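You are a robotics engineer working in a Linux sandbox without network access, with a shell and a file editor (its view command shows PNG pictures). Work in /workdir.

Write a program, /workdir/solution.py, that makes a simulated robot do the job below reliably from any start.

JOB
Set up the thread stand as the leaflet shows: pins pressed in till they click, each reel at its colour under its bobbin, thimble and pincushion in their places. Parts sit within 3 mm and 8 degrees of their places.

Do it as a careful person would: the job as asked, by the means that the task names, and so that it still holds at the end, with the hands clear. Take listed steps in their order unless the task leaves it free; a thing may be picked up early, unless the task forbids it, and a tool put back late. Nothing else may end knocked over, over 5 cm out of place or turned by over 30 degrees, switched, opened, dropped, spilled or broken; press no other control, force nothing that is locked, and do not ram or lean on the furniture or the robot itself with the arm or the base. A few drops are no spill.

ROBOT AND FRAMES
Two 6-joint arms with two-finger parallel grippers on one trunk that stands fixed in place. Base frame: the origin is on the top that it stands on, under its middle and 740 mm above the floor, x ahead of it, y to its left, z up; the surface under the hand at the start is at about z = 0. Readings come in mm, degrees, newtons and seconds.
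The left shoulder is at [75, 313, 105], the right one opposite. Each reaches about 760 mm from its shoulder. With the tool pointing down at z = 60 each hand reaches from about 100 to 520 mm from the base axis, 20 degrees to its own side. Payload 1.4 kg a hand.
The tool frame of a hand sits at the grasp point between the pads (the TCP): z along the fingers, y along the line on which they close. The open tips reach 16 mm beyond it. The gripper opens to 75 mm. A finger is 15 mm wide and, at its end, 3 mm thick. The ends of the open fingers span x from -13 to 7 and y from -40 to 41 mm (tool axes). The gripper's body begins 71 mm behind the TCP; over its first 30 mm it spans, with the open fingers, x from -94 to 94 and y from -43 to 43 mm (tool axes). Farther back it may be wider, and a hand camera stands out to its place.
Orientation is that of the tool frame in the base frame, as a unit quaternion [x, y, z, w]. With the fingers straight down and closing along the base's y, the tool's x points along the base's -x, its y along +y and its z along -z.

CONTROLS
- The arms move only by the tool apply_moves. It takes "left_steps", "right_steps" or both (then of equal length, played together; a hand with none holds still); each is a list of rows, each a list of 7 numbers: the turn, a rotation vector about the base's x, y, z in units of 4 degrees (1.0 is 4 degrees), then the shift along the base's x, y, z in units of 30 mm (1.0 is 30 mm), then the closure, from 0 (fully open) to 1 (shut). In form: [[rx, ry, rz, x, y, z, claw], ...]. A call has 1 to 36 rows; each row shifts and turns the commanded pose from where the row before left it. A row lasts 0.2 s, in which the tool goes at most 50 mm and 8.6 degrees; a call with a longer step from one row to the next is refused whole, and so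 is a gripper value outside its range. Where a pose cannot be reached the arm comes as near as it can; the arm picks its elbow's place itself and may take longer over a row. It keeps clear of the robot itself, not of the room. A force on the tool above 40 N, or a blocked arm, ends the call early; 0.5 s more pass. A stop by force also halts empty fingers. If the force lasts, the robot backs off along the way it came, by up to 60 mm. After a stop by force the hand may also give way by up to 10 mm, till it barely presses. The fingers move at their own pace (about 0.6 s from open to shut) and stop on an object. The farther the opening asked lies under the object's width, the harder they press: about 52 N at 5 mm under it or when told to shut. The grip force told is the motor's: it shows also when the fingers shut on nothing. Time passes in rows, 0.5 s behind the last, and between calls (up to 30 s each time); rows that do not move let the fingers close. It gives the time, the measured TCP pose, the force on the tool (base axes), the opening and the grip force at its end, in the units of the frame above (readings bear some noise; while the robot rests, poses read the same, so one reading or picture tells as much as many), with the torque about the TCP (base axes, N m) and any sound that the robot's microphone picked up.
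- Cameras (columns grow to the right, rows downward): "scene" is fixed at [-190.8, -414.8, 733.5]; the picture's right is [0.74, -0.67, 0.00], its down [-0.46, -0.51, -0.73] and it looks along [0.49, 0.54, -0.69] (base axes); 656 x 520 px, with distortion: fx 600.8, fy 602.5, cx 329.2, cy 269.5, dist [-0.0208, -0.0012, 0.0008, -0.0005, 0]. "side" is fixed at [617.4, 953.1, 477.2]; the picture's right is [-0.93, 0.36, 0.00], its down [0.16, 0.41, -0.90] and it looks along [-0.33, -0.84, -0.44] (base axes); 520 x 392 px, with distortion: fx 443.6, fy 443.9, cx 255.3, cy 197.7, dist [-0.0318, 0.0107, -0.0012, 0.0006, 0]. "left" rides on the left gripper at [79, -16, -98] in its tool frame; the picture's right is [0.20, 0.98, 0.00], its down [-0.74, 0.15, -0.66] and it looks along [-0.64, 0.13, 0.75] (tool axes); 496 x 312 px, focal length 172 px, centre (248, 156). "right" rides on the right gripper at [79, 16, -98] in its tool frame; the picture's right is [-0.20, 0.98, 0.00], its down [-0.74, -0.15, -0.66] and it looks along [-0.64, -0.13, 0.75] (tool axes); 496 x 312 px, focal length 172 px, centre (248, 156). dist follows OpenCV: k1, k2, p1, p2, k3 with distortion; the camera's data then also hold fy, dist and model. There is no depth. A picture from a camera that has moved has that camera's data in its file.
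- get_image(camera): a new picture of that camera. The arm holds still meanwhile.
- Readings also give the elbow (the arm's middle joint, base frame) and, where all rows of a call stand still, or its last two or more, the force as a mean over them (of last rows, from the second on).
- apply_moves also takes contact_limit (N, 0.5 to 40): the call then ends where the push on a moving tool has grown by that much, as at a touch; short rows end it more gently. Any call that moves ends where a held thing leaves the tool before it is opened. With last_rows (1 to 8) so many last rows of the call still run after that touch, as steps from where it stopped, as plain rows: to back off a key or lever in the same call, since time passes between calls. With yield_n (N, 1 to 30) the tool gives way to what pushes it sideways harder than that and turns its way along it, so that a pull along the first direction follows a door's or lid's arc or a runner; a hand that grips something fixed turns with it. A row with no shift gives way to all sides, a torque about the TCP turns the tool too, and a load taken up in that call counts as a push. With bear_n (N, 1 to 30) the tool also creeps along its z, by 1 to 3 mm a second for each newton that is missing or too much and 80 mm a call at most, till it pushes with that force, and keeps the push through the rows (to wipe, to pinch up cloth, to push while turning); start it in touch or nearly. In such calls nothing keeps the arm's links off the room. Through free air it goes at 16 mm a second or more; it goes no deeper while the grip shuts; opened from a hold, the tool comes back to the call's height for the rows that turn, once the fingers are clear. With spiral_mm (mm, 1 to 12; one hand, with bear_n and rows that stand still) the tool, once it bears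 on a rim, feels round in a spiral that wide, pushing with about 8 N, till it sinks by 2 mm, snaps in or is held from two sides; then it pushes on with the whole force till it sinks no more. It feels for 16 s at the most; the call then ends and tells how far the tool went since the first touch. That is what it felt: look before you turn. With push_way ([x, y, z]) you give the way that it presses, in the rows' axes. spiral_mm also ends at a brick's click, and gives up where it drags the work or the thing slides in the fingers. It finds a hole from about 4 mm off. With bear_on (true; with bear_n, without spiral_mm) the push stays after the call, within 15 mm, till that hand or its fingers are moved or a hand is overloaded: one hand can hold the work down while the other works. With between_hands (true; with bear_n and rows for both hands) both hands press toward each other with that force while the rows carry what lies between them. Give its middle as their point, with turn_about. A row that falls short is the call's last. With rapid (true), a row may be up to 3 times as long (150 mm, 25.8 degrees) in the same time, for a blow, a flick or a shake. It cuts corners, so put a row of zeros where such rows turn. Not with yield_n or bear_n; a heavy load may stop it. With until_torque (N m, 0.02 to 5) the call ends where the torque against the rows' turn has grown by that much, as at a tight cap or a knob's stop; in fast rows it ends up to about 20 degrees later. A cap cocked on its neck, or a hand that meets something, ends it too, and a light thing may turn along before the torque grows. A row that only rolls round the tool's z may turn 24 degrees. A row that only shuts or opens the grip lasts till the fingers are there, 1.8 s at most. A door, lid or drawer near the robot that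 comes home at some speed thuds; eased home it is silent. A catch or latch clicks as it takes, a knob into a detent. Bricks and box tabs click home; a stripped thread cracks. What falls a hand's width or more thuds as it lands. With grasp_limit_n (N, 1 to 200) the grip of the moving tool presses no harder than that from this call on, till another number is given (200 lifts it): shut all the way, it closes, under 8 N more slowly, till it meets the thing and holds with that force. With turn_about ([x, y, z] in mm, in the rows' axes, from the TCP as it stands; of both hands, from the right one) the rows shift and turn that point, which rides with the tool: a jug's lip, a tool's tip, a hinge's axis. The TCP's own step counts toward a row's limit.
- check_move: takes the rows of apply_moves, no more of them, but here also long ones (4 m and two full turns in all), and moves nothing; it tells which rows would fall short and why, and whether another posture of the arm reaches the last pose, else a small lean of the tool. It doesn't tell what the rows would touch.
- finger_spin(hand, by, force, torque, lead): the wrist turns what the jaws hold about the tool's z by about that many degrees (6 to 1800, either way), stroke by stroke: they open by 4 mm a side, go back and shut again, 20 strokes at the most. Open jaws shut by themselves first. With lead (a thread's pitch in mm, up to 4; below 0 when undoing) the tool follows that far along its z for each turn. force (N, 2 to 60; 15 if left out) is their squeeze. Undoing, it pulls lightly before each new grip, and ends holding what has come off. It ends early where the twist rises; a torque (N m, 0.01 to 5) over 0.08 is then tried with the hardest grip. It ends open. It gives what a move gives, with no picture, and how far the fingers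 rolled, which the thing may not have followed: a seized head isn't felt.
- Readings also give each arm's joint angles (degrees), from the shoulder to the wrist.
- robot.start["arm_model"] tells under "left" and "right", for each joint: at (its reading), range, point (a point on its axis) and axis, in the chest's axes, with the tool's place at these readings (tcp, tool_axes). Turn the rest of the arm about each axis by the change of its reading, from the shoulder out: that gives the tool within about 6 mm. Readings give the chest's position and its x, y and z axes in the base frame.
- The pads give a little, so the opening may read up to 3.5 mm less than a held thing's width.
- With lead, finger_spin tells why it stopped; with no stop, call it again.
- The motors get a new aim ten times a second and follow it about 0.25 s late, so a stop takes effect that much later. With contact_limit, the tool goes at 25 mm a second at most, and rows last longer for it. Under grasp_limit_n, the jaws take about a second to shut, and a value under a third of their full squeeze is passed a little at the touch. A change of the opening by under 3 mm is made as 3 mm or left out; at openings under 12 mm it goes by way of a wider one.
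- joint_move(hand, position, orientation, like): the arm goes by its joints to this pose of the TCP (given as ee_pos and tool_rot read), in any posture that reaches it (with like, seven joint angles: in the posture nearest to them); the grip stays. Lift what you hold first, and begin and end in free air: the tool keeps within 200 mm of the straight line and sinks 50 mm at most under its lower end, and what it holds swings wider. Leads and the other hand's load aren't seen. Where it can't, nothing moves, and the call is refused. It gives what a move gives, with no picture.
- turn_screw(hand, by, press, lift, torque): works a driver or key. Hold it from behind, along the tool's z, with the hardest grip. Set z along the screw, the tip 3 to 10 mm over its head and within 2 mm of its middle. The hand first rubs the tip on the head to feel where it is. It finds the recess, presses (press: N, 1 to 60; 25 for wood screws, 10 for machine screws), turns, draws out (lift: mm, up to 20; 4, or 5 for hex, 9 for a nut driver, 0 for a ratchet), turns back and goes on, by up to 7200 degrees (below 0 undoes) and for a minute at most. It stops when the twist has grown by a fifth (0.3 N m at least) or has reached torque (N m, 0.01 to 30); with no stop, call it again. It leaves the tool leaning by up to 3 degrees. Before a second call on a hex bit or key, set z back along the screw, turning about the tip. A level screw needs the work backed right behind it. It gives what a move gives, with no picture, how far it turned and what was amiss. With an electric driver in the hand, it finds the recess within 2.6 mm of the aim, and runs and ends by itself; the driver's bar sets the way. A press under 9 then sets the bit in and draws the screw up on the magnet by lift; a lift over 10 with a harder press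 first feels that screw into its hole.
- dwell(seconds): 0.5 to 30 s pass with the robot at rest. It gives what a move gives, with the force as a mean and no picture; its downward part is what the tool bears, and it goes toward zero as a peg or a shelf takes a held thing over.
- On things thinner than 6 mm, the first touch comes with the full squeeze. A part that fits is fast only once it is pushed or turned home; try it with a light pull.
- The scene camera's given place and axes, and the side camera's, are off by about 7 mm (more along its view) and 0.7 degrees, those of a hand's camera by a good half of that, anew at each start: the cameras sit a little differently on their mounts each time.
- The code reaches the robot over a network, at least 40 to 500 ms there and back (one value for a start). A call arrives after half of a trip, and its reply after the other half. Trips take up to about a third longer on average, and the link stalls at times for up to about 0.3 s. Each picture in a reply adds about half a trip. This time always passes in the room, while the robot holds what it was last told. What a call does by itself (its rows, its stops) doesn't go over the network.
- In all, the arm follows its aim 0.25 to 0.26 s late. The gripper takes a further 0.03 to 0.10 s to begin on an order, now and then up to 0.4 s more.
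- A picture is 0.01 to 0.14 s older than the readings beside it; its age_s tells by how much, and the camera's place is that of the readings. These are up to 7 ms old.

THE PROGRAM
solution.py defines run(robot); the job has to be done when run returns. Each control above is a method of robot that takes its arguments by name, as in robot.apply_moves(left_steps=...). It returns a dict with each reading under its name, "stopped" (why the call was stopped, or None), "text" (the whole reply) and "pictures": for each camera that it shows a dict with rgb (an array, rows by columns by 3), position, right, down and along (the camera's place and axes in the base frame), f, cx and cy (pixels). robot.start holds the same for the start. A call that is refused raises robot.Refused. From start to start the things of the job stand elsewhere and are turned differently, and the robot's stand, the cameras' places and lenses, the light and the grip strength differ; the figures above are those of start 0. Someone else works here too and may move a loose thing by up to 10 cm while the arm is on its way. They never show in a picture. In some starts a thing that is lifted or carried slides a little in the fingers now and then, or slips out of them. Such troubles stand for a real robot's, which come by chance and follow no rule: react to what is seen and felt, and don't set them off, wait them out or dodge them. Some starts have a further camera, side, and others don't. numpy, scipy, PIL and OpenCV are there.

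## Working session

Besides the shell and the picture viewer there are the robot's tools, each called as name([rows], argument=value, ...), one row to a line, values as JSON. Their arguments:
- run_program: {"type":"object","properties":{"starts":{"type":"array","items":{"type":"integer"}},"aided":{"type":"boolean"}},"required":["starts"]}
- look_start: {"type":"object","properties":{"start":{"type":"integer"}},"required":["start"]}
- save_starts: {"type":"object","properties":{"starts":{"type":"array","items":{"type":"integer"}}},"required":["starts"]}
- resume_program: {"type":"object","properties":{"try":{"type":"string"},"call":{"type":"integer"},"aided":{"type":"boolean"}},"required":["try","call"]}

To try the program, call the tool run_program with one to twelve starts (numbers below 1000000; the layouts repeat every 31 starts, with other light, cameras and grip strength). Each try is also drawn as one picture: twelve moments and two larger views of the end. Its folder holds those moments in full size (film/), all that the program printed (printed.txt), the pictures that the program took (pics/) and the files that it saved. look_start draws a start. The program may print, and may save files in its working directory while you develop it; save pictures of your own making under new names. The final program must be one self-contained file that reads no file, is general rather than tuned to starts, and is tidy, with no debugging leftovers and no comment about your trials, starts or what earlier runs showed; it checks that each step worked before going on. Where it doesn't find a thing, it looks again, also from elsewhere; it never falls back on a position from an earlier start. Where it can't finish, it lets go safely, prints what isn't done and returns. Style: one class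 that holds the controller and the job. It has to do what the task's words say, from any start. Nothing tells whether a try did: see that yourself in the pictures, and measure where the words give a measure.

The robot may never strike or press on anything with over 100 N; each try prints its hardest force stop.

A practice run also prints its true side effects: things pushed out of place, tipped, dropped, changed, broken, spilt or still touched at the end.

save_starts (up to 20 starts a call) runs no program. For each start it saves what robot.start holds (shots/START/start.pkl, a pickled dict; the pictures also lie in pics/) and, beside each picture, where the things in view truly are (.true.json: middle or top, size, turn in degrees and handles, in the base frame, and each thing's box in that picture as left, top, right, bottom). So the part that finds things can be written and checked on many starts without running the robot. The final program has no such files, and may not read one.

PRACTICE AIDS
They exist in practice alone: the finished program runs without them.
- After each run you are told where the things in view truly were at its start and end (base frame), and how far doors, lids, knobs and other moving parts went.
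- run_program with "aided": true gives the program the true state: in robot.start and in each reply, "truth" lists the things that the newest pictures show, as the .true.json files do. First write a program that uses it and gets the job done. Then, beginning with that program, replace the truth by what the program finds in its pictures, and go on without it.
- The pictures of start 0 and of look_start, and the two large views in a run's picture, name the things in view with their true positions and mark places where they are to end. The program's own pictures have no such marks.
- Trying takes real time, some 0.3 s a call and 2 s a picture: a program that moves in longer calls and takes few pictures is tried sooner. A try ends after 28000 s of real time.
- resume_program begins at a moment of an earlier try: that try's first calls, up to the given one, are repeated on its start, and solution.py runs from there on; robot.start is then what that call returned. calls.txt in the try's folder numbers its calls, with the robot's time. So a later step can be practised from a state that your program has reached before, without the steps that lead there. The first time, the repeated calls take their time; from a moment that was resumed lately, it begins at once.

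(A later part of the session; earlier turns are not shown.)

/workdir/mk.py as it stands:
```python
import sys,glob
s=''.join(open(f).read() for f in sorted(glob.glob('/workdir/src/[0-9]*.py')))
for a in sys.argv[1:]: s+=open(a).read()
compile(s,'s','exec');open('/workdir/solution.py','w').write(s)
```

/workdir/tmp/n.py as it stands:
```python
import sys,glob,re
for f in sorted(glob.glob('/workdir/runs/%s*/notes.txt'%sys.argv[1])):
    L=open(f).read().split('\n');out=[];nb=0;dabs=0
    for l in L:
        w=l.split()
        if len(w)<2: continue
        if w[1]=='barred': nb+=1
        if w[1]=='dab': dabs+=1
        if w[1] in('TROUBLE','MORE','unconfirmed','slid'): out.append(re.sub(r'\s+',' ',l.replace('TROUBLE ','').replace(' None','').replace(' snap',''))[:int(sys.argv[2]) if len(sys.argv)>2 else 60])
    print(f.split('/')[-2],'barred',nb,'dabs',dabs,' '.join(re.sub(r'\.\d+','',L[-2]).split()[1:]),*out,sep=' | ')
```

```bash
cd /workdir && cut -c1-150 runs/039_start118/notes.txt | grep -v "barred\|stance" | head -50; grep -c barred runs/039_start118/notes.txt
```

```text
#783 plan the thimble 41.00 right [ 0.22  0.62 -0.75] [-0.15 -0.43  1.  ] 25 [127.54 252.86   0.  ] [0. 0. 1.]
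#788 take 23.00 0 [0.49 0.03 0.37]
#791 take 0 0 [0.63 0.81 0.15]
#793 shut 15.50
#795 load [-1.29  0.69  0.45  0.88  1.18 -0.7 ] 0.71437925
#795 other first right
#804 load [-1.66  0.46  1.26  0.71  0.94 -0.53] 0.9074722
#813 placed the thimble True 0
#820 plan the thimble 0.09 left [ 0.04 -0.17 -0.98] [0. 0. 1.] 34 [181.11 -21.97   0.  ] [0. 0. 1.]
#825 take 23.00 0 [ 0.28 -0.6   0.61]
#827 take 0 0 [ 0.27 -0.94 -0.33]
#828 shut 16.90
#830 load [-0.58  0.79 -0.98  0.55  1.98 -0.25] 0.8663685
#834 load [-0.62  0.83 -0.76  0.34  1.74 -0.16] 0.9258343
#836 load [-0.63  0.22 -0.73 -0.34  1.8   0.1 ] 0.8061297
#836 hover [0. 0. 0.] [-0.2   0.61 17.53] [ 0.17 -0.82 57.29] 11
#837 dab [-0.05  0.71  7.53] [0.6, -0.2, -0.6]
#838 down [ 0.35  0.89 -0.82] [-0.6, 0.3, 3.4]
#838 seated [ 0.35  0.89 -0.82] [-0.97 -0.13 -0.22] 149.87
#841 placed the thimble True 0
#841 confirm the thimble False [0.15 0.75 0.  ] 1.18
#841 real 131.30 cpu 50.89 MB 153
19
```

```bash
cd /workdir && cp -r src src_bak10 && python mk.py src/dev.py && free -m | head -2
```

```text
               total        used        free      shared  buff/cache   available
Mem:            3984         403        3393          13         447        3580
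```

run_program(starts=[211,242,186,187,188,189,190,192,193,195])

```text
start 211: the program ran to its end; ended at 1429 s after 860 calls; force stops 0; side effects: none; picture: runs/040_start211/film.png
truly, at the start (base frame, mm): thread stand middle [312.0, 190.0, 24.0], turned 150.0 degrees; red cotton reel middle [349.0, 470.0, 21.0], turned -118.0 degrees; red wound bobbin middle [129.0, -157.0, 6.0], turned -20.0 degrees; yellow cotton reel middle [297.0, 485.0, 21.0], turned -99.0 degrees; yellow wound bobbin middle [273.0, -236.0, 6.0], turned -85.0 degrees; green cotton reel middle [444.0, 522.0, 21.0], turned 96.0 degrees; green wound bobbin middle [127.0, 63.0, 6.0], turned -71.0 degrees; blue cotton reel middle [195.0, 361.0, 21.0], turned -172.0 degrees; blue wound bobbin middle [266.0, -29.0, 6.0], turned 37.0 degrees; purple cotton reel middle [403.0, 412.0, 21.0], turned -131.0 degrees; purple wound bobbin middle [202.0, -29.0, 6.0], turned -160.0 degrees; pink cotton reel middle [274.0, 609.0, 21.0], turned -6.0 degrees; pink wound bobbin middle [286.0, 19.0, 6.0], turned -134.0 degrees; steel thimble middle [127.0, 255.0, 11.0], turned -95.0 degrees; red pincushion middle [234.0, 480.0, 19.0], turned -56.0 degrees; brass reel pin middle [384.0, -54.0, 48.0], turned -77.0 degrees
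truly, at the end (base frame, mm): thread stand middle [312.0, 190.0, 24.0], turned 150.0 degrees; red cotton reel middle [420.0, 167.0, 47.0], turned -131.0 degrees; red wound bobbin middle [419.0, 166.0, 74.0], turned 85.0 degrees; yellow cotton reel middle [364.0, 198.0, 47.0], turned -123.0 degrees; yellow wound bobbin middle [364.0, 199.0, 74.0], turned -21.0 degrees; green cotton reel middle [308.0, 231.0, 47.0], turned 83.0 degrees; green wound bobbin middle [307.0, 231.0, 74.0], turned -5.0 degrees; blue cotton reel middle [382.0, 103.0, 71.0], turned 100.0 degrees; blue wound bobbin middle [382.0, 102.0, 98.0], turned 68.0 degrees; purple cotton reel middle [326.0, 134.0, 71.0], turned 170.0 degrees; purple wound bobbin middle [326.0, 136.0, 98.0], turned -130.0 degrees; pink cotton reel middle [270.0, 167.0, 71.0], turned -107.0 degrees; pink wound bobbin middle [270.0, 167.0, 98.0], turned -118.0 degrees; steel thimble middle [248.0, 272.0, 35.0], turned -32.0 degrees; red pincushion middle [211.0, 207.0, 57.0], turned -138.0 degrees; brass reel pin middle [420.0, 166.0, 50.0], turned -46.0 degrees

start 242: the program ran to its end; ended at 1836 s after 863 calls; force stops 0; side effects: none; picture: runs/040_start242/film.png
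truly, at the start (base frame, mm): thread stand middle [312.0, 190.0, 24.0], turned 150.0 degrees; red cotton reel middle [349.0, 470.0, 21.0], turned -118.0 degrees; red wound bobbin middle [129.0, -157.0, 6.0], turned -20.0 degrees; yellow cotton reel middle [297.0, 485.0, 21.0], turned -99.0 degrees; yellow wound bobbin middle [273.0, -236.0, 6.0], turned -85.0 degrees; green cotton reel middle [444.0, 522.0, 21.0], turned 96.0 degrees; green wound bobbin middle [127.0, 63.0, 6.0], turned -71.0 degrees; blue cotton reel middle [195.0, 361.0, 21.0], turned -172.0 degrees; blue wound bobbin middle [266.0, -29.0, 6.0], turned 37.0 degrees; purple cotton reel middle [403.0, 412.0, 21.0], turned -131.0 degrees; purple wound bobbin middle [202.0, -29.0, 6.0], turned -160.0 degrees; pink cotton reel middle [274.0, 609.0, 21.0], turned -6.0 degrees; pink wound bobbin middle [286.0, 19.0, 6.0], turned -134.0 degrees; steel thimble middle [127.0, 255.0, 11.0], turned -95.0 degrees; red pincushion middle [234.0, 480.0, 19.0], turned -56.0 degrees; brass reel pin middle [384.0, -54.0, 48.0], turned -77.0 degrees
truly, at the end (base frame, mm): thread stand middle [312.0, 190.0, 24.0], turned 150.0 degrees; red cotton reel middle [420.0, 167.0, 47.0], turned -126.0 degrees; red wound bobbin middle [419.0, 167.0, 74.0], turned 71.0 degrees; yellow cotton reel middle [364.0, 198.0, 47.0], turned -115.0 degrees; yellow wound bobbin middle [364.0, 200.0, 74.0], turned -70.0 degrees; green cotton reel middle [308.0, 232.0, 47.0], turned 74.0 degrees; green wound bobbin middle [307.0, 232.0, 74.0], turned -2.0 degrees; blue cotton reel middle [383.0, 101.0, 71.0], turned 97.0 degrees; blue wound bobbin middle [382.0, 102.0, 98.0], turned 69.0 degrees; purple cotton reel middle [327.0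, 135.0, 71.0], turned 153.0 degrees; purple wound bobbin middle [326.0, 135.0, 98.0], turned -126.0 degrees; pink cotton reel middle [271.0, 167.0, 71.0], turned -105.0 degrees; pink wound bobbin middle [271.0, 169.0, 98.0], turned -116.0 degrees; steel thimble middle [247.0, 272.0, 35.0], turned -34.0 degrees; red pincushion middle [211.0, 207.0, 57.0], turned -138.0 degrees; brass reel pin middle [420.0, 166.0, 50.0], turned -44.0 degrees

start 186: the program ran to its end; ended at 1312 s after 757 calls; force stops 0; side effects: none; picture: runs/040_start186/film.png
truly, at the start (base frame, mm): thread stand middle [313.0, 216.0, 24.0], turned 174.0 degrees; red cotton reel middle [500.0, 475.0, 21.0], turned 40.0 degrees; red wound bobbin middle [24.0, -76.0, 6.0], turned -153.0 degrees; yellow cotton reel middle [248.0, 429.0, 21.0], turned 73.0 degrees; yellow wound bobbin middle [266.0, -85.0, 6.0], turned -110.0 degrees; green cotton reel middle [377.0, 500.0, 21.0], turned 87.0 degrees; green wound bobbin middle [225.0, 85.0, 6.0], turned -89.0 degrees; blue cotton reel middle [322.0, 370.0, 21.0], turned 65.0 degrees; blue wound bobbin middle [242.0, -42.0, 6.0], turned -119.0 degrees; purple cotton reel middle [411.0, 427.0, 21.0], turned 94.0 degrees; purple wound bobbin middle [88.0, 87.0, 6.0], turned 45.0 degrees; pink cotton reel middle [345.0, 582.0, 21.0], turned -160.0 degrees; pink wound bobbin middle [311.0, 87.0, 6.0], turned -68.0 degrees; steel thimble middle [145.0, 373.0, 11.0], turned -79.0 degrees; red pincushion middle [249.0, 493.0, 19.0], turned -66.0 degrees; brass reel pin middle [415.0, 26.0, 48.0], turned -106.0 degrees
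truly, at the end (base frame, mm): thread stand middle [313.0, 216.0, 24.0], turned 174.0 degrees; red cotton reel middle [421.0, 237.0, 47.0], turned 54.0 degrees; red wound bobbin middle [421.0, 236.0, 74.0], turned 37.0 degrees; yellow cotton reel middle [356.0, 244.0, 47.0], turned 102.0 degrees; yellow wound bobbin middle [356.0, 245.0, 74.0], turned -58.0 degrees; green cotton reel middle [293.0, 252.0, 47.0], turned 100.0 degrees; green wound bobbin middle [292.0, 252.0, 74.0], turned -51.0 degrees; blue cotton reel middle [413.0, 165.0, 71.0], turned 27.0 degrees; blue wound bobbin middle [412.0, 164.0, 98.0], turned -83.0 degrees; purple cotton reel middle [349.0, 172.0, 71.0], turned 49.0 degrees; purple wound bobbin middle [348.0, 171.0, 98.0], turned -3.0 degrees; pink cotton reel middle [284.0, 179.0, 71.0], turned 111.0 degrees; pink wound bobbin middle [284.0, 179.0, 98.0], turned -62.0 degrees; steel thimble middle [221.0, 265.0, 35.0], turned -116.0 degrees; red pincushion middle [212.0, 190.0, 57.0], turned -141.0 degrees; brass reel pin middle [292.0, 252.0, 50.0], turned -68.0 degrees

start 187: the program ran to its end; ended at 1160 s after 710 calls; force stops 0; side effects: none; picture: runs/040_start187/film.png
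truly, at the start (base frame, mm): thread stand middle [260.0, 124.0, 24.0], turned 17.0 degrees; red cotton reel middle [447.0, 253.0, 21.0], turned 3.0 degrees; red wound bobbin middle [221.0, -119.0, 6.0], turned -11.0 degrees; yellow cotton reel middle [391.0, 400.0, 21.0], turned -130.0 degrees; yellow wound bobbin middle [305.0, -241.0, 6.0], turned 171.0 degrees; green cotton reel middle [294.0, 431.0, 21.0], turned -147.0 degrees; green wound bobbin middle [195.0, -72.0, 6.0], turned 151.0 degrees; blue cotton reel middle [272.0, 329.0, 21.0], turned -104.0 degrees; blue wound bobbin middle [282.0, -168.0, 6.0], turned 140.0 degrees; purple cotton reel middle [384.0, 336.0, 21.0], turned 144.0 degrees; purple wound bobbin middle [110.0, -55.0, 6.0], turned -1.0 degrees; pink cotton reel middle [234.0, 550.0, 21.0], turned 18.0 degrees; pink wound bobbin middle [370.0, -17.0, 6.0], turned 14.0 degrees; steel thimble middle [309.0, 276.0, 11.0], turned 60.0 degrees; red pincushion middle [197.0, 406.0, 19.0], turned -88.0 degrees; brass reel pin middle [371.0, -135.0, 48.0], turned -58.0 degrees
truly, at the end (base frame, mm): thread stand middle [260.0, 124.0, 24.0], turned 17.0 degrees; red cotton reel middle [168.0, 61.0, 47.0], turned -56.0 degrees; red wound bobbin middle [168.0, 60.0, 74.0], turned 18.0 degrees; yellow cotton reel middle [231.0, 80.0, 47.0], turned 163.0 degrees; yellow wound bobbin middle [231.0, 80.0, 74.0], turned -138.0 degrees; green cotton reel middle [294.0, 99.0, 47.0], turned 135.0 degrees; green wound bobbin middle [294.0, 98.0, 74.0], turned 150.0 degrees; blue cotton reel middle [148.0, 132.0, 71.0], turned -179.0 degrees; blue wound bobbin middle [147.0, 132.0, 98.0], turned -176.0 degrees; purple cotton reel middle [209.0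, 151.0, 71.0], turned 91.0 degrees; purple wound bobbin middle [209.0, 151.0, 98.0], turned 36.0 degrees; pink cotton reel middle [271.0, 170.0, 71.0], turned -66.0 degrees; pink wound bobbin middle [271.0, 170.0, 98.0], turned 29.0 degrees; steel thimble middle [364.0, 117.0, 35.0], turned 47.0 degrees; red pincushion middle [342.0, 187.0, 57.0], turned -170.0 degrees; brass reel pin middle [272.0, 170.0, 73.0], turned -19.0 degrees

start 188: the program ran to its end; ended at 1230 s after 766 calls; force stops 0; side effects: none; picture: runs/040_start188/film.png
truly, at the start (base frame, mm): thread stand middle [233.0, 72.0, 24.0], turned -4.0 degrees; red cotton reel middle [395.0, 405.0, 21.0], turned -63.0 degrees; red wound bobbin middle [158.0, -199.0, 6.0], turned 46.0 degrees; yellow cotton reel middle [233.0, 310.0, 21.0], turned -105.0 degrees; yellow wound bobbin middle [347.0, -164.0, 6.0], turned -158.0 degrees; green cotton reel middle [486.0, 486.0, 21.0], turned 14.0 degrees; green wound bobbin middle [140.0, -122.0, 6.0], turned 175.0 degrees; blue cotton reel middle [287.0, 215.0, 21.0], turned 88.0 degrees; blue wound bobbin middle [180.0, -47.0, 6.0], turned -103.0 degrees; purple cotton reel middle [393.0, 209.0, 21.0], turned 19.0 degrees; purple wound bobbin middle [96.0, -74.0, 6.0], turned -128.0 degrees; pink cotton reel middle [382.0, 323.0, 21.0], turned -177.0 degrees; pink wound bobbin middle [317.0, -108.0, 6.0], turned -166.0 degrees; steel thimble middle [181.0, 310.0, 11.0], turned -159.0 degrees; red pincushion middle [230.0, 431.0, 19.0], turned -101.0 degrees; brass reel pin middle [416.0, -103.0, 48.0], turned -98.0 degrees
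truly, at the end (base frame, mm): thread stand middle [233.0, 72.0, 24.0], turned -4.0 degrees; red cotton reel middle [126.0, 47.0, 47.0], turned -153.0 degrees; red wound bobbin middle [126.0, 47.0, 74.0], turned 35.0 degrees; yellow cotton reel middle [191.0, 43.0, 47.0], turned 171.0 degrees; yellow wound bobbin middle [191.0, 43.0, 74.0], turned -99.0 degrees; green cotton reel middle [256.0, 37.0, 47.0], turned -62.0 degrees; green wound bobbin middle [256.0, 36.0, 74.0], turned -179.0 degrees; blue cotton reel middle [132.0, 120.0, 71.0], turned 42.0 degrees; blue wound bobbin middle [132.0, 120.0, 98.0], turned -89.0 degrees; purple cotton reel middle [197.0, 116.0, 71.0], turned -18.0 degrees; purple wound bobbin middle [196.0, 116.0, 98.0], turned -100.0 degrees; pink cotton reel middle [262.0, 110.0, 71.0], turned 132.0 degrees; pink wound bobbin middle [261.0, 110.0, 98.0], turned -152.0 degrees; steel thimble middle [327.0, 26.0, 35.0], turned -158.0 degrees; red pincushion middle [333.0, 101.0, 57.0], turned -177.0 degrees; brass reel pin middle [126.0, 47.0, 50.0], turned -60.0 degrees

start 189: the program ran to its end; ended at 1203 s after 730 calls; force stops 0; side effects: none; picture: runs/040_start189/film.png
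truly, at the start (base frame, mm): thread stand middle [315.0, 194.0, 24.0], turned -108.0 degrees; red cotton reel middle [371.0, 437.0, 21.0], turned -91.0 degrees; red wound bobbin middle [142.0, -149.0, 6.0], turned 38.0 degrees; yellow cotton reel middle [278.0, 523.0, 21.0], turned -21.0 degrees; yellow wound bobbin middle [208.0, -199.0, 6.0], turned 53.0 degrees; green cotton reel middle [377.0, 551.0, 21.0], turned 48.0 degrees; green wound bobbin middle [188.0, -6.0, 6.0], turned 55.0 degrees; blue cotton reel middle [310.0, 413.0, 21.0], turned -49.0 degrees; blue wound bobbin middle [281.0, -93.0, 6.0], turned -14.0 degrees; purple cotton reel middle [442.0, 416.0, 21.0], turned 88.0 degrees; purple wound bobbin middle [230.0, -86.0, 6.0], turned 135.0 degrees; pink cotton reel middle [409.0, 603.0, 21.0], turned -87.0 degrees; pink wound bobbin middle [389.0, 15.0, 6.0], turned -102.0 degrees; steel thimble middle [156.0, 303.0, 11.0], turned 21.0 degrees; red pincushion middle [106.0, 464.0, 19.0], turned -88.0 degrees; brass reel pin middle [341.0, -58.0, 48.0], turned -74.0 degrees
truly, at the end (base frame, mm): thread stand middle [315.0, 194.0, 24.0], turned -108.0 degrees; red cotton reel middle [314.0, 304.0, 47.0], turned -127.0 degrees; red wound bobbin middle [314.0, 304.0, 74.0], turned 121.0 degrees; yellow cotton reel middle [295.0, 242.0, 47.0], turned -82.0 degrees; yellow wound bobbin middle [295.0, 243.0, 74.0], turned 91.0 degrees; green cotton reel middle [276.0, 181.0, 47.0], turned -13.0 degrees; green wound bobbin middle [276.0, 181.0, 74.0], turned 91.0 degrees; blue cotton reel middle [385.0, 282.0, 71.0], turned -131.0 degrees; blue wound bobbin middle [385.0, 283.0, 98.0], turned 49.0 degrees; purple cotton reel middle [365.0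, 220.0, 71.0], turned 56.0 degrees; purple wound bobbin middle [366.0, 219.0, 98.0], turned -171.0 degrees; pink cotton reel middle [346.0, 158.0, 71.0], turned 150.0 degrees; pink wound bobbin middle [346.0, 158.0, 98.0], turned -60.0 degrees; steel thimble middle [251.0, 113.0, 35.0], turned -113.0 degrees; red pincushion middle [321.0, 91.0, 57.0], turned 139.0 degrees; brass reel pin middle [315.0, 304.0, 50.0], turned -21.0 degrees

start 190: the program ran to its end; ended at 1666 s after 894 calls; force stops 0; side effects: none; picture: runs/040_start190/film.png
truly, at the start (base frame, mm): thread stand middle [264.0, 170.0, 24.0], turned 2.0 degrees; red cotton reel middle [432.0, 416.0, 21.0], turned 11.0 degrees; red wound bobbin middle [202.0, -212.0, 6.0], turned 147.0 degrees; yellow cotton reel middle [289.0, 460.0, 21.0], turned -161.0 degrees; yellow wound bobbin middle [380.0, -250.0, 6.0], turned 32.0 degrees; green cotton reel middle [440.0, 519.0, 21.0], turned -55.0 degrees; green wound bobbin middle [112.0, -141.0, 6.0], turned -46.0 degrees; blue cotton reel middle [316.0, 303.0, 21.0], turned -115.0 degrees; blue wound bobbin middle [330.0, -185.0, 6.0], turned -84.0 degrees; purple cotton reel middle [334.0, 360.0, 21.0], turned -84.0 degrees; purple wound bobbin middle [238.0, -34.0, 6.0], turned 64.0 degrees; pink cotton reel middle [193.0, 510.0, 21.0], turned 134.0 degrees; pink wound bobbin middle [207.0, -123.0, 6.0], turned -77.0 degrees; steel thimble middle [262.0, 329.0, 11.0], turned -92.0 degrees; red pincushion middle [161.0, 406.0, 19.0], turned -98.0 degrees; brass reel pin middle [355.0, -27.0, 48.0], turned -82.0 degrees
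truly, at the end (base frame, mm): thread stand middle [264.0, 170.0, 24.0], turned 2.0 degrees; red cotton reel middle [160.0, 133.0, 47.0], turned -56.0 degrees; red wound bobbin middle [159.0, 132.0, 74.0], turned 146.0 degrees; yellow cotton reel middle [224.0, 135.0, 47.0], turned 120.0 degrees; yellow wound bobbin middle [225.0, 134.0, 74.0], turned 93.0 degrees; green cotton reel middle [289.0, 138.0, 47.0], turned -132.0 degrees; green wound bobbin middle [288.0, 137.0, 74.0], turned 7.0 degrees; blue cotton reel middle [157.0, 206.0, 71.0], turned -129.0 degrees; blue wound bobbin middle [157.0, 206.0, 98.0], turned -25.0 degrees; purple cotton reel middle [221.0, 210.0, 71.0], turned -131.0 degrees; purple wound bobbin middle [222.0, 209.0, 98.0], turned 94.0 degrees; pink cotton reel middle [286.0, 212.0, 71.0], turned 58.0 degrees; pink wound bobbin middle [286.0, 212.0, 98.0], turned -33.0 degrees; steel thimble middle [363.0, 136.0, 35.0], turned -129.0 degrees; red pincushion middle [359.0, 210.0, 57.0], turned 180.0 degrees; brass reel pin middle [160.0, 132.0, 50.0], turned -60.0 degrees

start 192: the program ran to its end; ended at 1467 s after 766 calls; force stops 0; side effects: none; picture: runs/040_start192/film.png
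truly, at the start (base frame, mm): thread stand middle [256.0, 7.0, 24.0], turned -93.0 degrees; red cotton reel middle [356.0, 315.0, 21.0], turned 41.0 degrees; red wound bobbin middle [304.0, -308.0, 6.0], turned -171.0 degrees; yellow cotton reel middle [247.0, 280.0, 21.0], turned -86.0 degrees; yellow wound bobbin middle [314.0, -261.0, 6.0], turned 154.0 degrees; green cotton reel middle [468.0, 372.0, 21.0], turned -57.0 degrees; green wound bobbin middle [97.0, -23.0, 6.0], turned -43.0 degrees; blue cotton reel middle [280.0, 218.0, 21.0], turned -112.0 degrees; blue wound bobbin middle [219.0, -248.0, 6.0], turned -34.0 degrees; purple cotton reel middle [378.0, 249.0, 21.0], turned -38.0 degrees; purple wound bobbin middle [136.0, -233.0, 6.0], turned -58.0 degrees; pink cotton reel middle [330.0, 389.0, 21.0], turned 24.0 degrees; pink wound bobbin middle [296.0, -179.0, 6.0], turned 41.0 degrees; steel thimble middle [60.0, 119.0, 11.0], turned 34.0 degrees; red pincushion middle [228.0, 335.0, 19.0], turned -87.0 degrees; brass reel pin middle [373.0, -233.0, 48.0], turned -66.0 degrees
truly, at the end (base frame, mm): thread stand middle [256.0, 7.0, 24.0], turned -93.0 degrees; red cotton reel middle [228.0, 114.0, 47.0], turned 30.0 degrees; red wound bobbin middle [229.0, 113.0, 74.0], turned -105.0 degrees; yellow cotton reel middle [224.0, 49.0, 47.0], turned -73.0 degrees; yellow wound bobbin middle [224.0, 49.0, 74.0], turned -145.0 degrees; green cotton reel middle [221.0, -15.0, 47.0], turned -73.0 degrees; green wound bobbin middle [220.0, -16.0, 74.0], turned -21.0 degrees; blue cotton reel middle [301.0, 110.0, 71.0], turned -126.0 degrees; blue wound bobbin middle [301.0, 108.0, 98.0], turned -42.0 degrees; purple cotton reel middle [297.0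, 44.0, 71.0], turned -77.0 degrees; purple wound bobbin middle [298.0, 44.0, 98.0], turned 100.0 degrees; pink cotton reel middle [294.0, -20.0, 71.0], turned -43.0 degrees; pink wound bobbin middle [294.0, -21.0, 98.0], turned 87.0 degrees; steel thimble middle [213.0, -87.0, 35.0], turned 28.0 degrees; red pincushion middle [286.0, -92.0, 57.0], turned 93.0 degrees; brass reel pin middle [229.0, 114.0, 50.0], turned -15.0 degrees

start 193: the program ran to its end; ended at 1429 s after 828 calls; force stops 1, the hardest at 40 N; side effects: none; picture: runs/040_start193/film.png
truly, at the start (base frame, mm): thread stand middle [282.0, 113.0, 24.0], turned 175.0 degrees; red cotton reel middle [555.0, 311.0, 21.0], turned -130.0 degrees; red wound bobbin middle [307.0, -140.0, 6.0], turned -87.0 degrees; yellow cotton reel middle [371.0, 234.0, 21.0], turned 73.0 degrees; yellow wound bobbin middle [240.0, -222.0, 6.0], turned -10.0 degrees; green cotton reel middle [348.0, 480.0, 21.0], turned 78.0 degrees; green wound bobbin middle [60.0, -121.0, 6.0], turned -14.0 degrees; blue cotton reel middle [191.0, 256.0, 21.0], turned -93.0 degrees; blue wound bobbin middle [263.0, -74.0, 6.0], turned -93.0 degrees; purple cotton reel middle [363.0, 325.0, 21.0], turned 106.0 degrees; purple wound bobbin middle [1.0, -90.0, 6.0], turned 144.0 degrees; pink cotton reel middle [401.0, 462.0, 21.0], turned -106.0 degrees; pink wound bobbin middle [229.0, -136.0, 6.0], turned -60.0 degrees; steel thimble middle [209.0, 311.0, 11.0], turned 73.0 degrees; red pincushion middle [359.0, 400.0, 19.0], turned -87.0 degrees; brass reel pin middle [384.0, -60.0, 48.0], turned -103.0 degrees
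truly, at the end (base frame, mm): thread stand middle [282.0, 113.0, 24.0], turned 175.0 degrees; red cotton reel middle [389.0, 137.0, 47.0], turned 163.0 degrees; red wound bobbin middle [389.0, 137.0, 74.0], turned -72.0 degrees; yellow cotton reel middle [325.0, 143.0, 47.0], turned -14.0 degrees; yellow wound bobbin middle [325.0, 142.0, 74.0], turned -11.0 degrees; green cotton reel middle [260.0, 149.0, 47.0], turned -70.0 degrees; green wound bobbin middle [260.0, 149.0, 74.0], turned 45.0 degrees; blue cotton reel middle [383.0, 63.0, 71.0], turned -142.0 degrees; blue wound bobbin middle [382.0, 62.0, 98.0], turned -68.0 degrees; purple cotton reel middle [317.0, 69.0, 71.0], turned 62.0 degrees; purple wound bobbin middle [317.0, 68.0, 98.0], turned 22.0 degrees; pink cotton reel middle [254.0, 76.0, 71.0], turned 178.0 degrees; pink wound bobbin middle [254.0, 76.0, 98.0], turned -38.0 degrees; steel thimble middle [190.0, 159.0, 35.0], turned 29.0 degrees; red pincushion middle [182.0, 85.0, 57.0], turned -161.0 degrees; brass reel pin middle [260.0, 148.0, 50.0], turned -67.0 degrees

start 195: the program ran to its end; ended at 1517 s after 736 calls; force stops 0; side effects: none; picture: runs/040_start195/film.png
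truly, at the start (base frame, mm): thread stand middle [229.0, -66.0, 24.0], turned 179.0 degrees; red cotton reel middle [308.0, 74.0, 21.0], turned -59.0 degrees; red wound bobbin middle [111.0, -419.0, 6.0], turned 84.0 degrees; yellow cotton reel middle [337.0, 190.0, 21.0], turned -118.0 degrees; yellow wound bobbin middle [231.0, -464.0, 6.0], turned -56.0 degrees; green cotton reel middle [345.0, 286.0, 21.0], turned -83.0 degrees; green wound bobbin middle [111.0, -232.0, 6.0], turned 1.0 degrees; blue cotton reel middle [153.0, 106.0, 21.0], turned 151.0 degrees; blue wound bobbin middle [232.0, -406.0, 6.0], turned 157.0 degrees; purple cotton reel middle [218.0, 153.0, 21.0], turned 34.0 degrees; purple wound bobbin middle [158.0, -426.0, 6.0], turned -160.0 degrees; pink cotton reel middle [247.0, 280.0, 21.0], turned -80.0 degrees; pink wound bobbin middle [305.0, -190.0, 6.0], turned -113.0 degrees; steel thimble middle [68.0, 66.0, 11.0], turned -150.0 degrees; red pincushion middle [166.0, 224.0, 19.0], turned -78.0 degrees; brass reel pin middle [415.0, -332.0, 48.0], turned -102.0 degrees
truly, at the end (base frame, mm): thread stand middle [229.0, -66.0, 24.0], turned 179.0 degrees; red cotton reel middle [334.0, -35.0, 47.0], turned -66.0 degrees; red wound bobbin middle [334.0, -35.0, 74.0], turned 146.0 degrees; yellow cotton reel middle [270.0, -34.0, 47.0], turned -177.0 degrees; yellow wound bobbin middle [270.0, -33.0, 74.0], turned 42.0 degrees; green cotton reel middle [206.0, -32.0, 47.0], turned -165.0 degrees; green wound bobbin middle [205.0, -32.0, 74.0], turned -22.0 degrees; blue cotton reel middle [332.0, -109.0, 71.0], turned 112.0 degrees; blue wound bobbin middle [333.0, -110.0, 98.0], turned -129.0 degrees; purple cotton reel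 middle [269.0, -108.0, 71.0], turned 10.0 degrees; purple wound bobbin middle [268.0, -108.0, 98.0], turned -40.0 degrees; pink cotton reel middle [204.0, -107.0, 71.0], turned -162.0 degrees; pink wound bobbin middle [205.0, -106.0, 98.0], turned -69.0 degrees; steel thimble middle [134.0, -26.0, 35.0], turned -163.0 degrees; red pincushion middle [132.0, -100.0, 57.0], turned -86.0 degrees; brass reel pin middle [335.0, -35.0, 50.0], turned -51.0 degrees
```

```bash
cd /workdir; python tmp/n.py 040 50
```

```text
040_start186 | barred | 15 | dabs | 22 | real 999 cpu 173 MB 226 | #288 slid [10.06 0. 38.62] [-0.27 0. -0.96] [ 7.13 | #614 the left arm has met something stopped in row
040_start187 | barred | 0 | dabs | 21 | real 845 cpu 112 MB 220 | #401 slid [ 2.44 0.04 36.41] [-0.18 0. -0.98] [ 0.
040_start188 | barred | 1 | dabs | 22 | real 902 cpu 119 MB 213 | #730 slid [ 0.07 -0.03 20.9 ] [-0.13 -0.01 -0.99] 
040_start189 | barred | 0 | dabs | 23 | real 834 cpu 112 MB 219 | #398 it is not where it was seen | #462 it is not where it was seen
040_start190 | barred | 0 | dabs | 32 | real 1069 cpu 115 MB 218 | #390 it does not go in 
040_start192 | barred | 0 | dabs | 21 | real 1021 cpu 171 MB 213
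040_start193 | barred | 0 | dabs | 20 | real 989 cpu 136 MB 237 | #743 the camera does not see past it
040_start195 | barred | 13 | dabs | 20 | real 982 cpu 132 MB 223
040_start211 | barred | 14 | dabs | 22 | real 1064 cpu 185 MB 220
040_start242 | barred | 14 | dabs | 24 | real 1253 cpu 213 MB 397 | #471 the left arm has met something stopped in row | #742 the fingers do not get to it | #743 MORE the left arm fell short
```

```bash
cd /workdir && ls && wc -l src/*.py && python tmp/n.py 040 160 | head -80
```

```text
lib
mk.py
pics
runs
shots
solution.py
src
src_bak1
src_bak10
src_bak2
src_bak3
src_bak4
src_bak5
src_bak6
src_bak7
src_bak8
src_bak9
start0
tmp
   335 src/0_head.py
   219 src/1_filter.py
   317 src/2_room.py
   570 src/3_vision.py
   178 src/4_motion.py
   434 src/5_job.py
   156 src/6_work.py
    38 src/dev.py
  2247 total
040_start186 | barred | 15 | dabs | 22 | real 999 cpu 173 MB 226 | #288 slid [10.06 0. 38.62] [-0.27 0. -0.96] [ 7.13 0.43 36.82] [-0.26 -0.01 -0.97] 0.36198327 0.9027778 | #614 the left arm has met something stopped in row 12 (left hand): the held thing left the tool; the commanded pose is now the measured one
040_start187 | barred | 0 | dabs | 21 | real 845 cpu 112 MB 220 | #401 slid [ 2.44 0.04 36.41] [-0.18 0. -0.98] [ 0.72 0. 40.39] [-0.12 0. -0.99] 0.44257897 0.8805578
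040_start188 | barred | 1 | dabs | 22 | real 902 cpu 119 MB 213 | #730 slid [ 0.07 -0.03 20.9 ] [-0.13 -0.01 -0.99] [ 0.12 0.2 21.7 ] [-0.18 -0.03 -0.98] 0.5450411 0.79052436
040_start189 | barred | 0 | dabs | 23 | real 834 cpu 112 MB 219 | #398 it is not where it was seen | #462 it is not where it was seen
040_start190 | barred | 0 | dabs | 32 | real 1069 cpu 115 MB 218 | #390 it does not go in 
040_start192 | barred | 0 | dabs | 21 | real 1021 cpu 171 MB 213
040_start193 | barred | 0 | dabs | 20 | real 989 cpu 136 MB 237 | #743 the camera does not see past it
040_start195 | barred | 13 | dabs | 20 | real 982 cpu 132 MB 223
040_start211 | barred | 14 | dabs | 22 | real 1064 cpu 185 MB 220
040_start242 | barred | 14 | dabs | 24 | real 1253 cpu 213 MB 397 | #471 the left arm has met something stopped in row 7 (left hand): the held thing left the tool; the commanded pose is now the measured one | #742 the fingers do not get to it | #743 MORE the left arm fell short
```

```bash
cd /workdir && cat tmp/s.py tmp/w.py tmp/v.py mk.py lib/ed.py src/dev.py
```

```text
import sys,re
run=sys.argv[1].replace('_','_start');a,b=int(sys.argv[2]),int(sys.argv[3]);skip=sys.argv[4].split(',') if len(sys.argv)>4 else ['load','barred','hover','stance']
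for l in open('/workdir/runs/%s/notes.txt'%run):
    w=l.split()
    if len(w)>1 and w[0][0]=='#' and a<=int(w[0][1:])<=b and w[1] not in skip:
        l=re.sub(r'-?\d+\.\d*',lambda m:('%.2f'%float(m[0])).replace('0.','.') if abs(float(m[0]))<1 else '%.1f'%float(m[0]) if abs(float(m[0]))<30 else '%.0f'%float(m[0]),l)
        print(re.sub(r'\s+',' ',l).replace('[ ','[').replace(' ]',']').replace(' None','').replace(' snap','')[:150])
"""crops round the thing that a failed take was after: tmp/w.py RUN:call ... (call of the TROUBLE note)"""
import sys,re;sys.path[:0]=['/workdir/lib']
from dev import *
rows=[]
for arg in sys.argv[1:]:
    run,a=arg.split(':');a=int(a)
    N=[l for l in open(rundir(run)+'/notes.txt') if re.match(r'#\d+ plan',l) and int(l.split()[0][1:])<=a][-1].split();p=int(N[0][1:]);nm=N[2]+' '+N[3]
    gi=[int(l.split()[0]) for l in open(rundir(run)+'/calls.txt') if 'get_image' in l]
    calls=[g for g in gi if p<g<=a];calls=calls[:2]+calls[2:][-1:];r=[]
    for J,name,pic in snaps(run,calls):
        t=[t for t in J.parts if t.name==nm][0];J.note=lambda *w:0;m0=J.measure;log=[]
        def m(view,th,*k):
            x=m0(view,th,*k)
            if th is t: log.append('q%.2f v%.2f s%s'%(x[0].quality,x[0].visible,x[1] and '%.2f'%x[1].support))
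            return x
        J.measure=m;v=J.look(name,t)
        c=np.clip(np.nan_to_num(project(v,J.middle_of(t))),[75,56],v.size-[75,56]).astype(int)
        im=draw(J,v,2,(c[0]-75,c[1]-56,c[0]+75,c[1]+56),False)
        cv2.putText(im,f'{run[4:]}#{J.n} {nm}',(3,14),0,.5,(255,0,0),2);cv2.putText(im,' '.join(log[-1:]),(3,216),0,.5,(255,0,0),2);r.append(im)
    rows.append(np.concatenate(r+[np.zeros((224,300,3),np.uint8)]*(3-len(r)),1))
rows+=[0*rows[0]]*(len(rows)%2)
cv2.imwrite('tmp/a.png',np.concatenate([np.concatenate(rows[k:k+2],1) for k in range(0,len(rows),2)])[...,::-1])
import sys;sys.path[:0]=['/workdir/lib']
from dev import *
run=sys.argv[1];calls=list(map(int,sys.argv[2].split(',')));box=tuple(map(int,sys.argv[3].split(','))) if len(sys.argv)>3 else None;sc=float(sys.argv[4]) if len(sys.argv)>4 else 1.3
ims=[]
for J,name,pic in snaps(run,calls):
    v=J.look(name);im=draw(J,v,sc if name in SIDES else sc*.6,box if name in SIDES else None,solids=False) if os.environ.get('RAW')!='1' else cv2.resize(pic['rgb'][box[1]:box[3],box[0]:box[2]] if box and name in SIDES else pic['rgb'],None,fx=sc,fy=sc,interpolation=cv2.INTER_CUBIC)
    cv2.putText(im,f'{J.n} {name}',(5,18),0,.6,(255,255,0),2);ims.append(im)
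H,W=max(i.shape[0] for i in ims),max(i.shape[1] for i in ims);n=max(1,min(len(ims),int(1950//W)))
ims=[np.pad(i,((0,H-i.shape[0]),(0,W-i.shape[1]),(0,0))) for i in ims];ims+=[0*ims[0]]*(-len(ims)%n)
cv2.imwrite('tmp/a.png',np.concatenate([np.concatenate(ims[k:k+n],1) for k in range(0,len(ims),n)])[...,::-1])
import sys,glob
s=''.join(open(f).read() for f in sorted(glob.glob('/workdir/src/[0-9]*.py')))
for a in sys.argv[1:]: s+=open(a).read()
compile(s,'s','exec');open('/workdir/solution.py','w').write(s)
def sub(f,a,b):
    f='/workdir/src/'+[n for n in sorted(__import__('os').listdir('/workdir/src')) if n.startswith(str(f))][0]
    s=open(f).read();assert s.count(a)==1,(f,s.count(a),a);open(f,'w').write(s.replace(a,b))
def between(f,a,b,new):
    f='/workdir/src/'+[n for n in sorted(__import__('os').listdir('/workdir/src')) if n.startswith(str(f))][0]
    s=open(f).read();i=s.index(a);j=s.index(b,i+len(a)) if b else len(s);open(f,'w').write(s[:i]+new+s[j:])


import pickle, time, traceback, os
np.set_printoptions(precision=2, suppress=True, linewidth=200)
class Spy:
    def __init__(s, robot): s.r, s.n, s.start, s.Refused, s.truth, s.log = robot, 0, robot.start, robot.Refused, None, []
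    def __getattr__(s, name):
        def call(**k):
            s.n += 1
            t = time.time(); r = getattr(s.r, name)(**k); r['real'] = time.time() - t
            if name == 'get_image' and r.get('truth'): s.truth = r['truth']
            s.log.append((s.n, name, k, {a: b for a, b in r.items() if a != 'pictures'}))
            return r
        return call
class Dev(ThreadStandJob):
    def __init__(s, robot):
        s.out = open('notes.txt', 'w'); s.snaps = open('snaps.pkl', 'wb'); s.t0 = time.time()
        super().__init__(Spy(robot))
    def note(s, *w):
        f = lambda a: '%.2f' % a if isinstance(a, float) else '(' + ' '.join(map(f, a)) + ')' if isinstance(a, tuple) else str(a)
        print('#%d' % s.robot.n, *map(f, w), file=s.out, flush=True)
    def dump(s): return {k: v for k, v in s.__dict__.items() if k not in ('robot', 'out', 'snaps', 'reply')}
    def view_of(s, name, picture):
        pickle.dump((s.robot.n, name, {k: v for k, v in picture.items() if k != 'rgb'}, s.dump(), s.robot.truth), s.snaps)
        return super().view_of(name, picture)
    def restore(s, path, call):
        with open(path, 'rb') as f:
            while True:
                n, _, _, d, _ = pickle.load(f)
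                if n == call: break
        s.__dict__.update(d); s.robot.n = n; s.t0 = time.time()
    def go(s):
        try: s.main()
        except Exception: print(traceback.format_exc()[-900:])
        s.note('real', time.time() - s.t0, 'cpu', time.process_time(), 'MB', __import__('resource').getrusage(0).ru_maxrss // 1000)
        pickle.dump((s.robot.log, s.dump()), open('log.pkl', 'wb')); s.snaps.close()
    def main(s): s.work()
def run(robot): Dev(robot).go()
```

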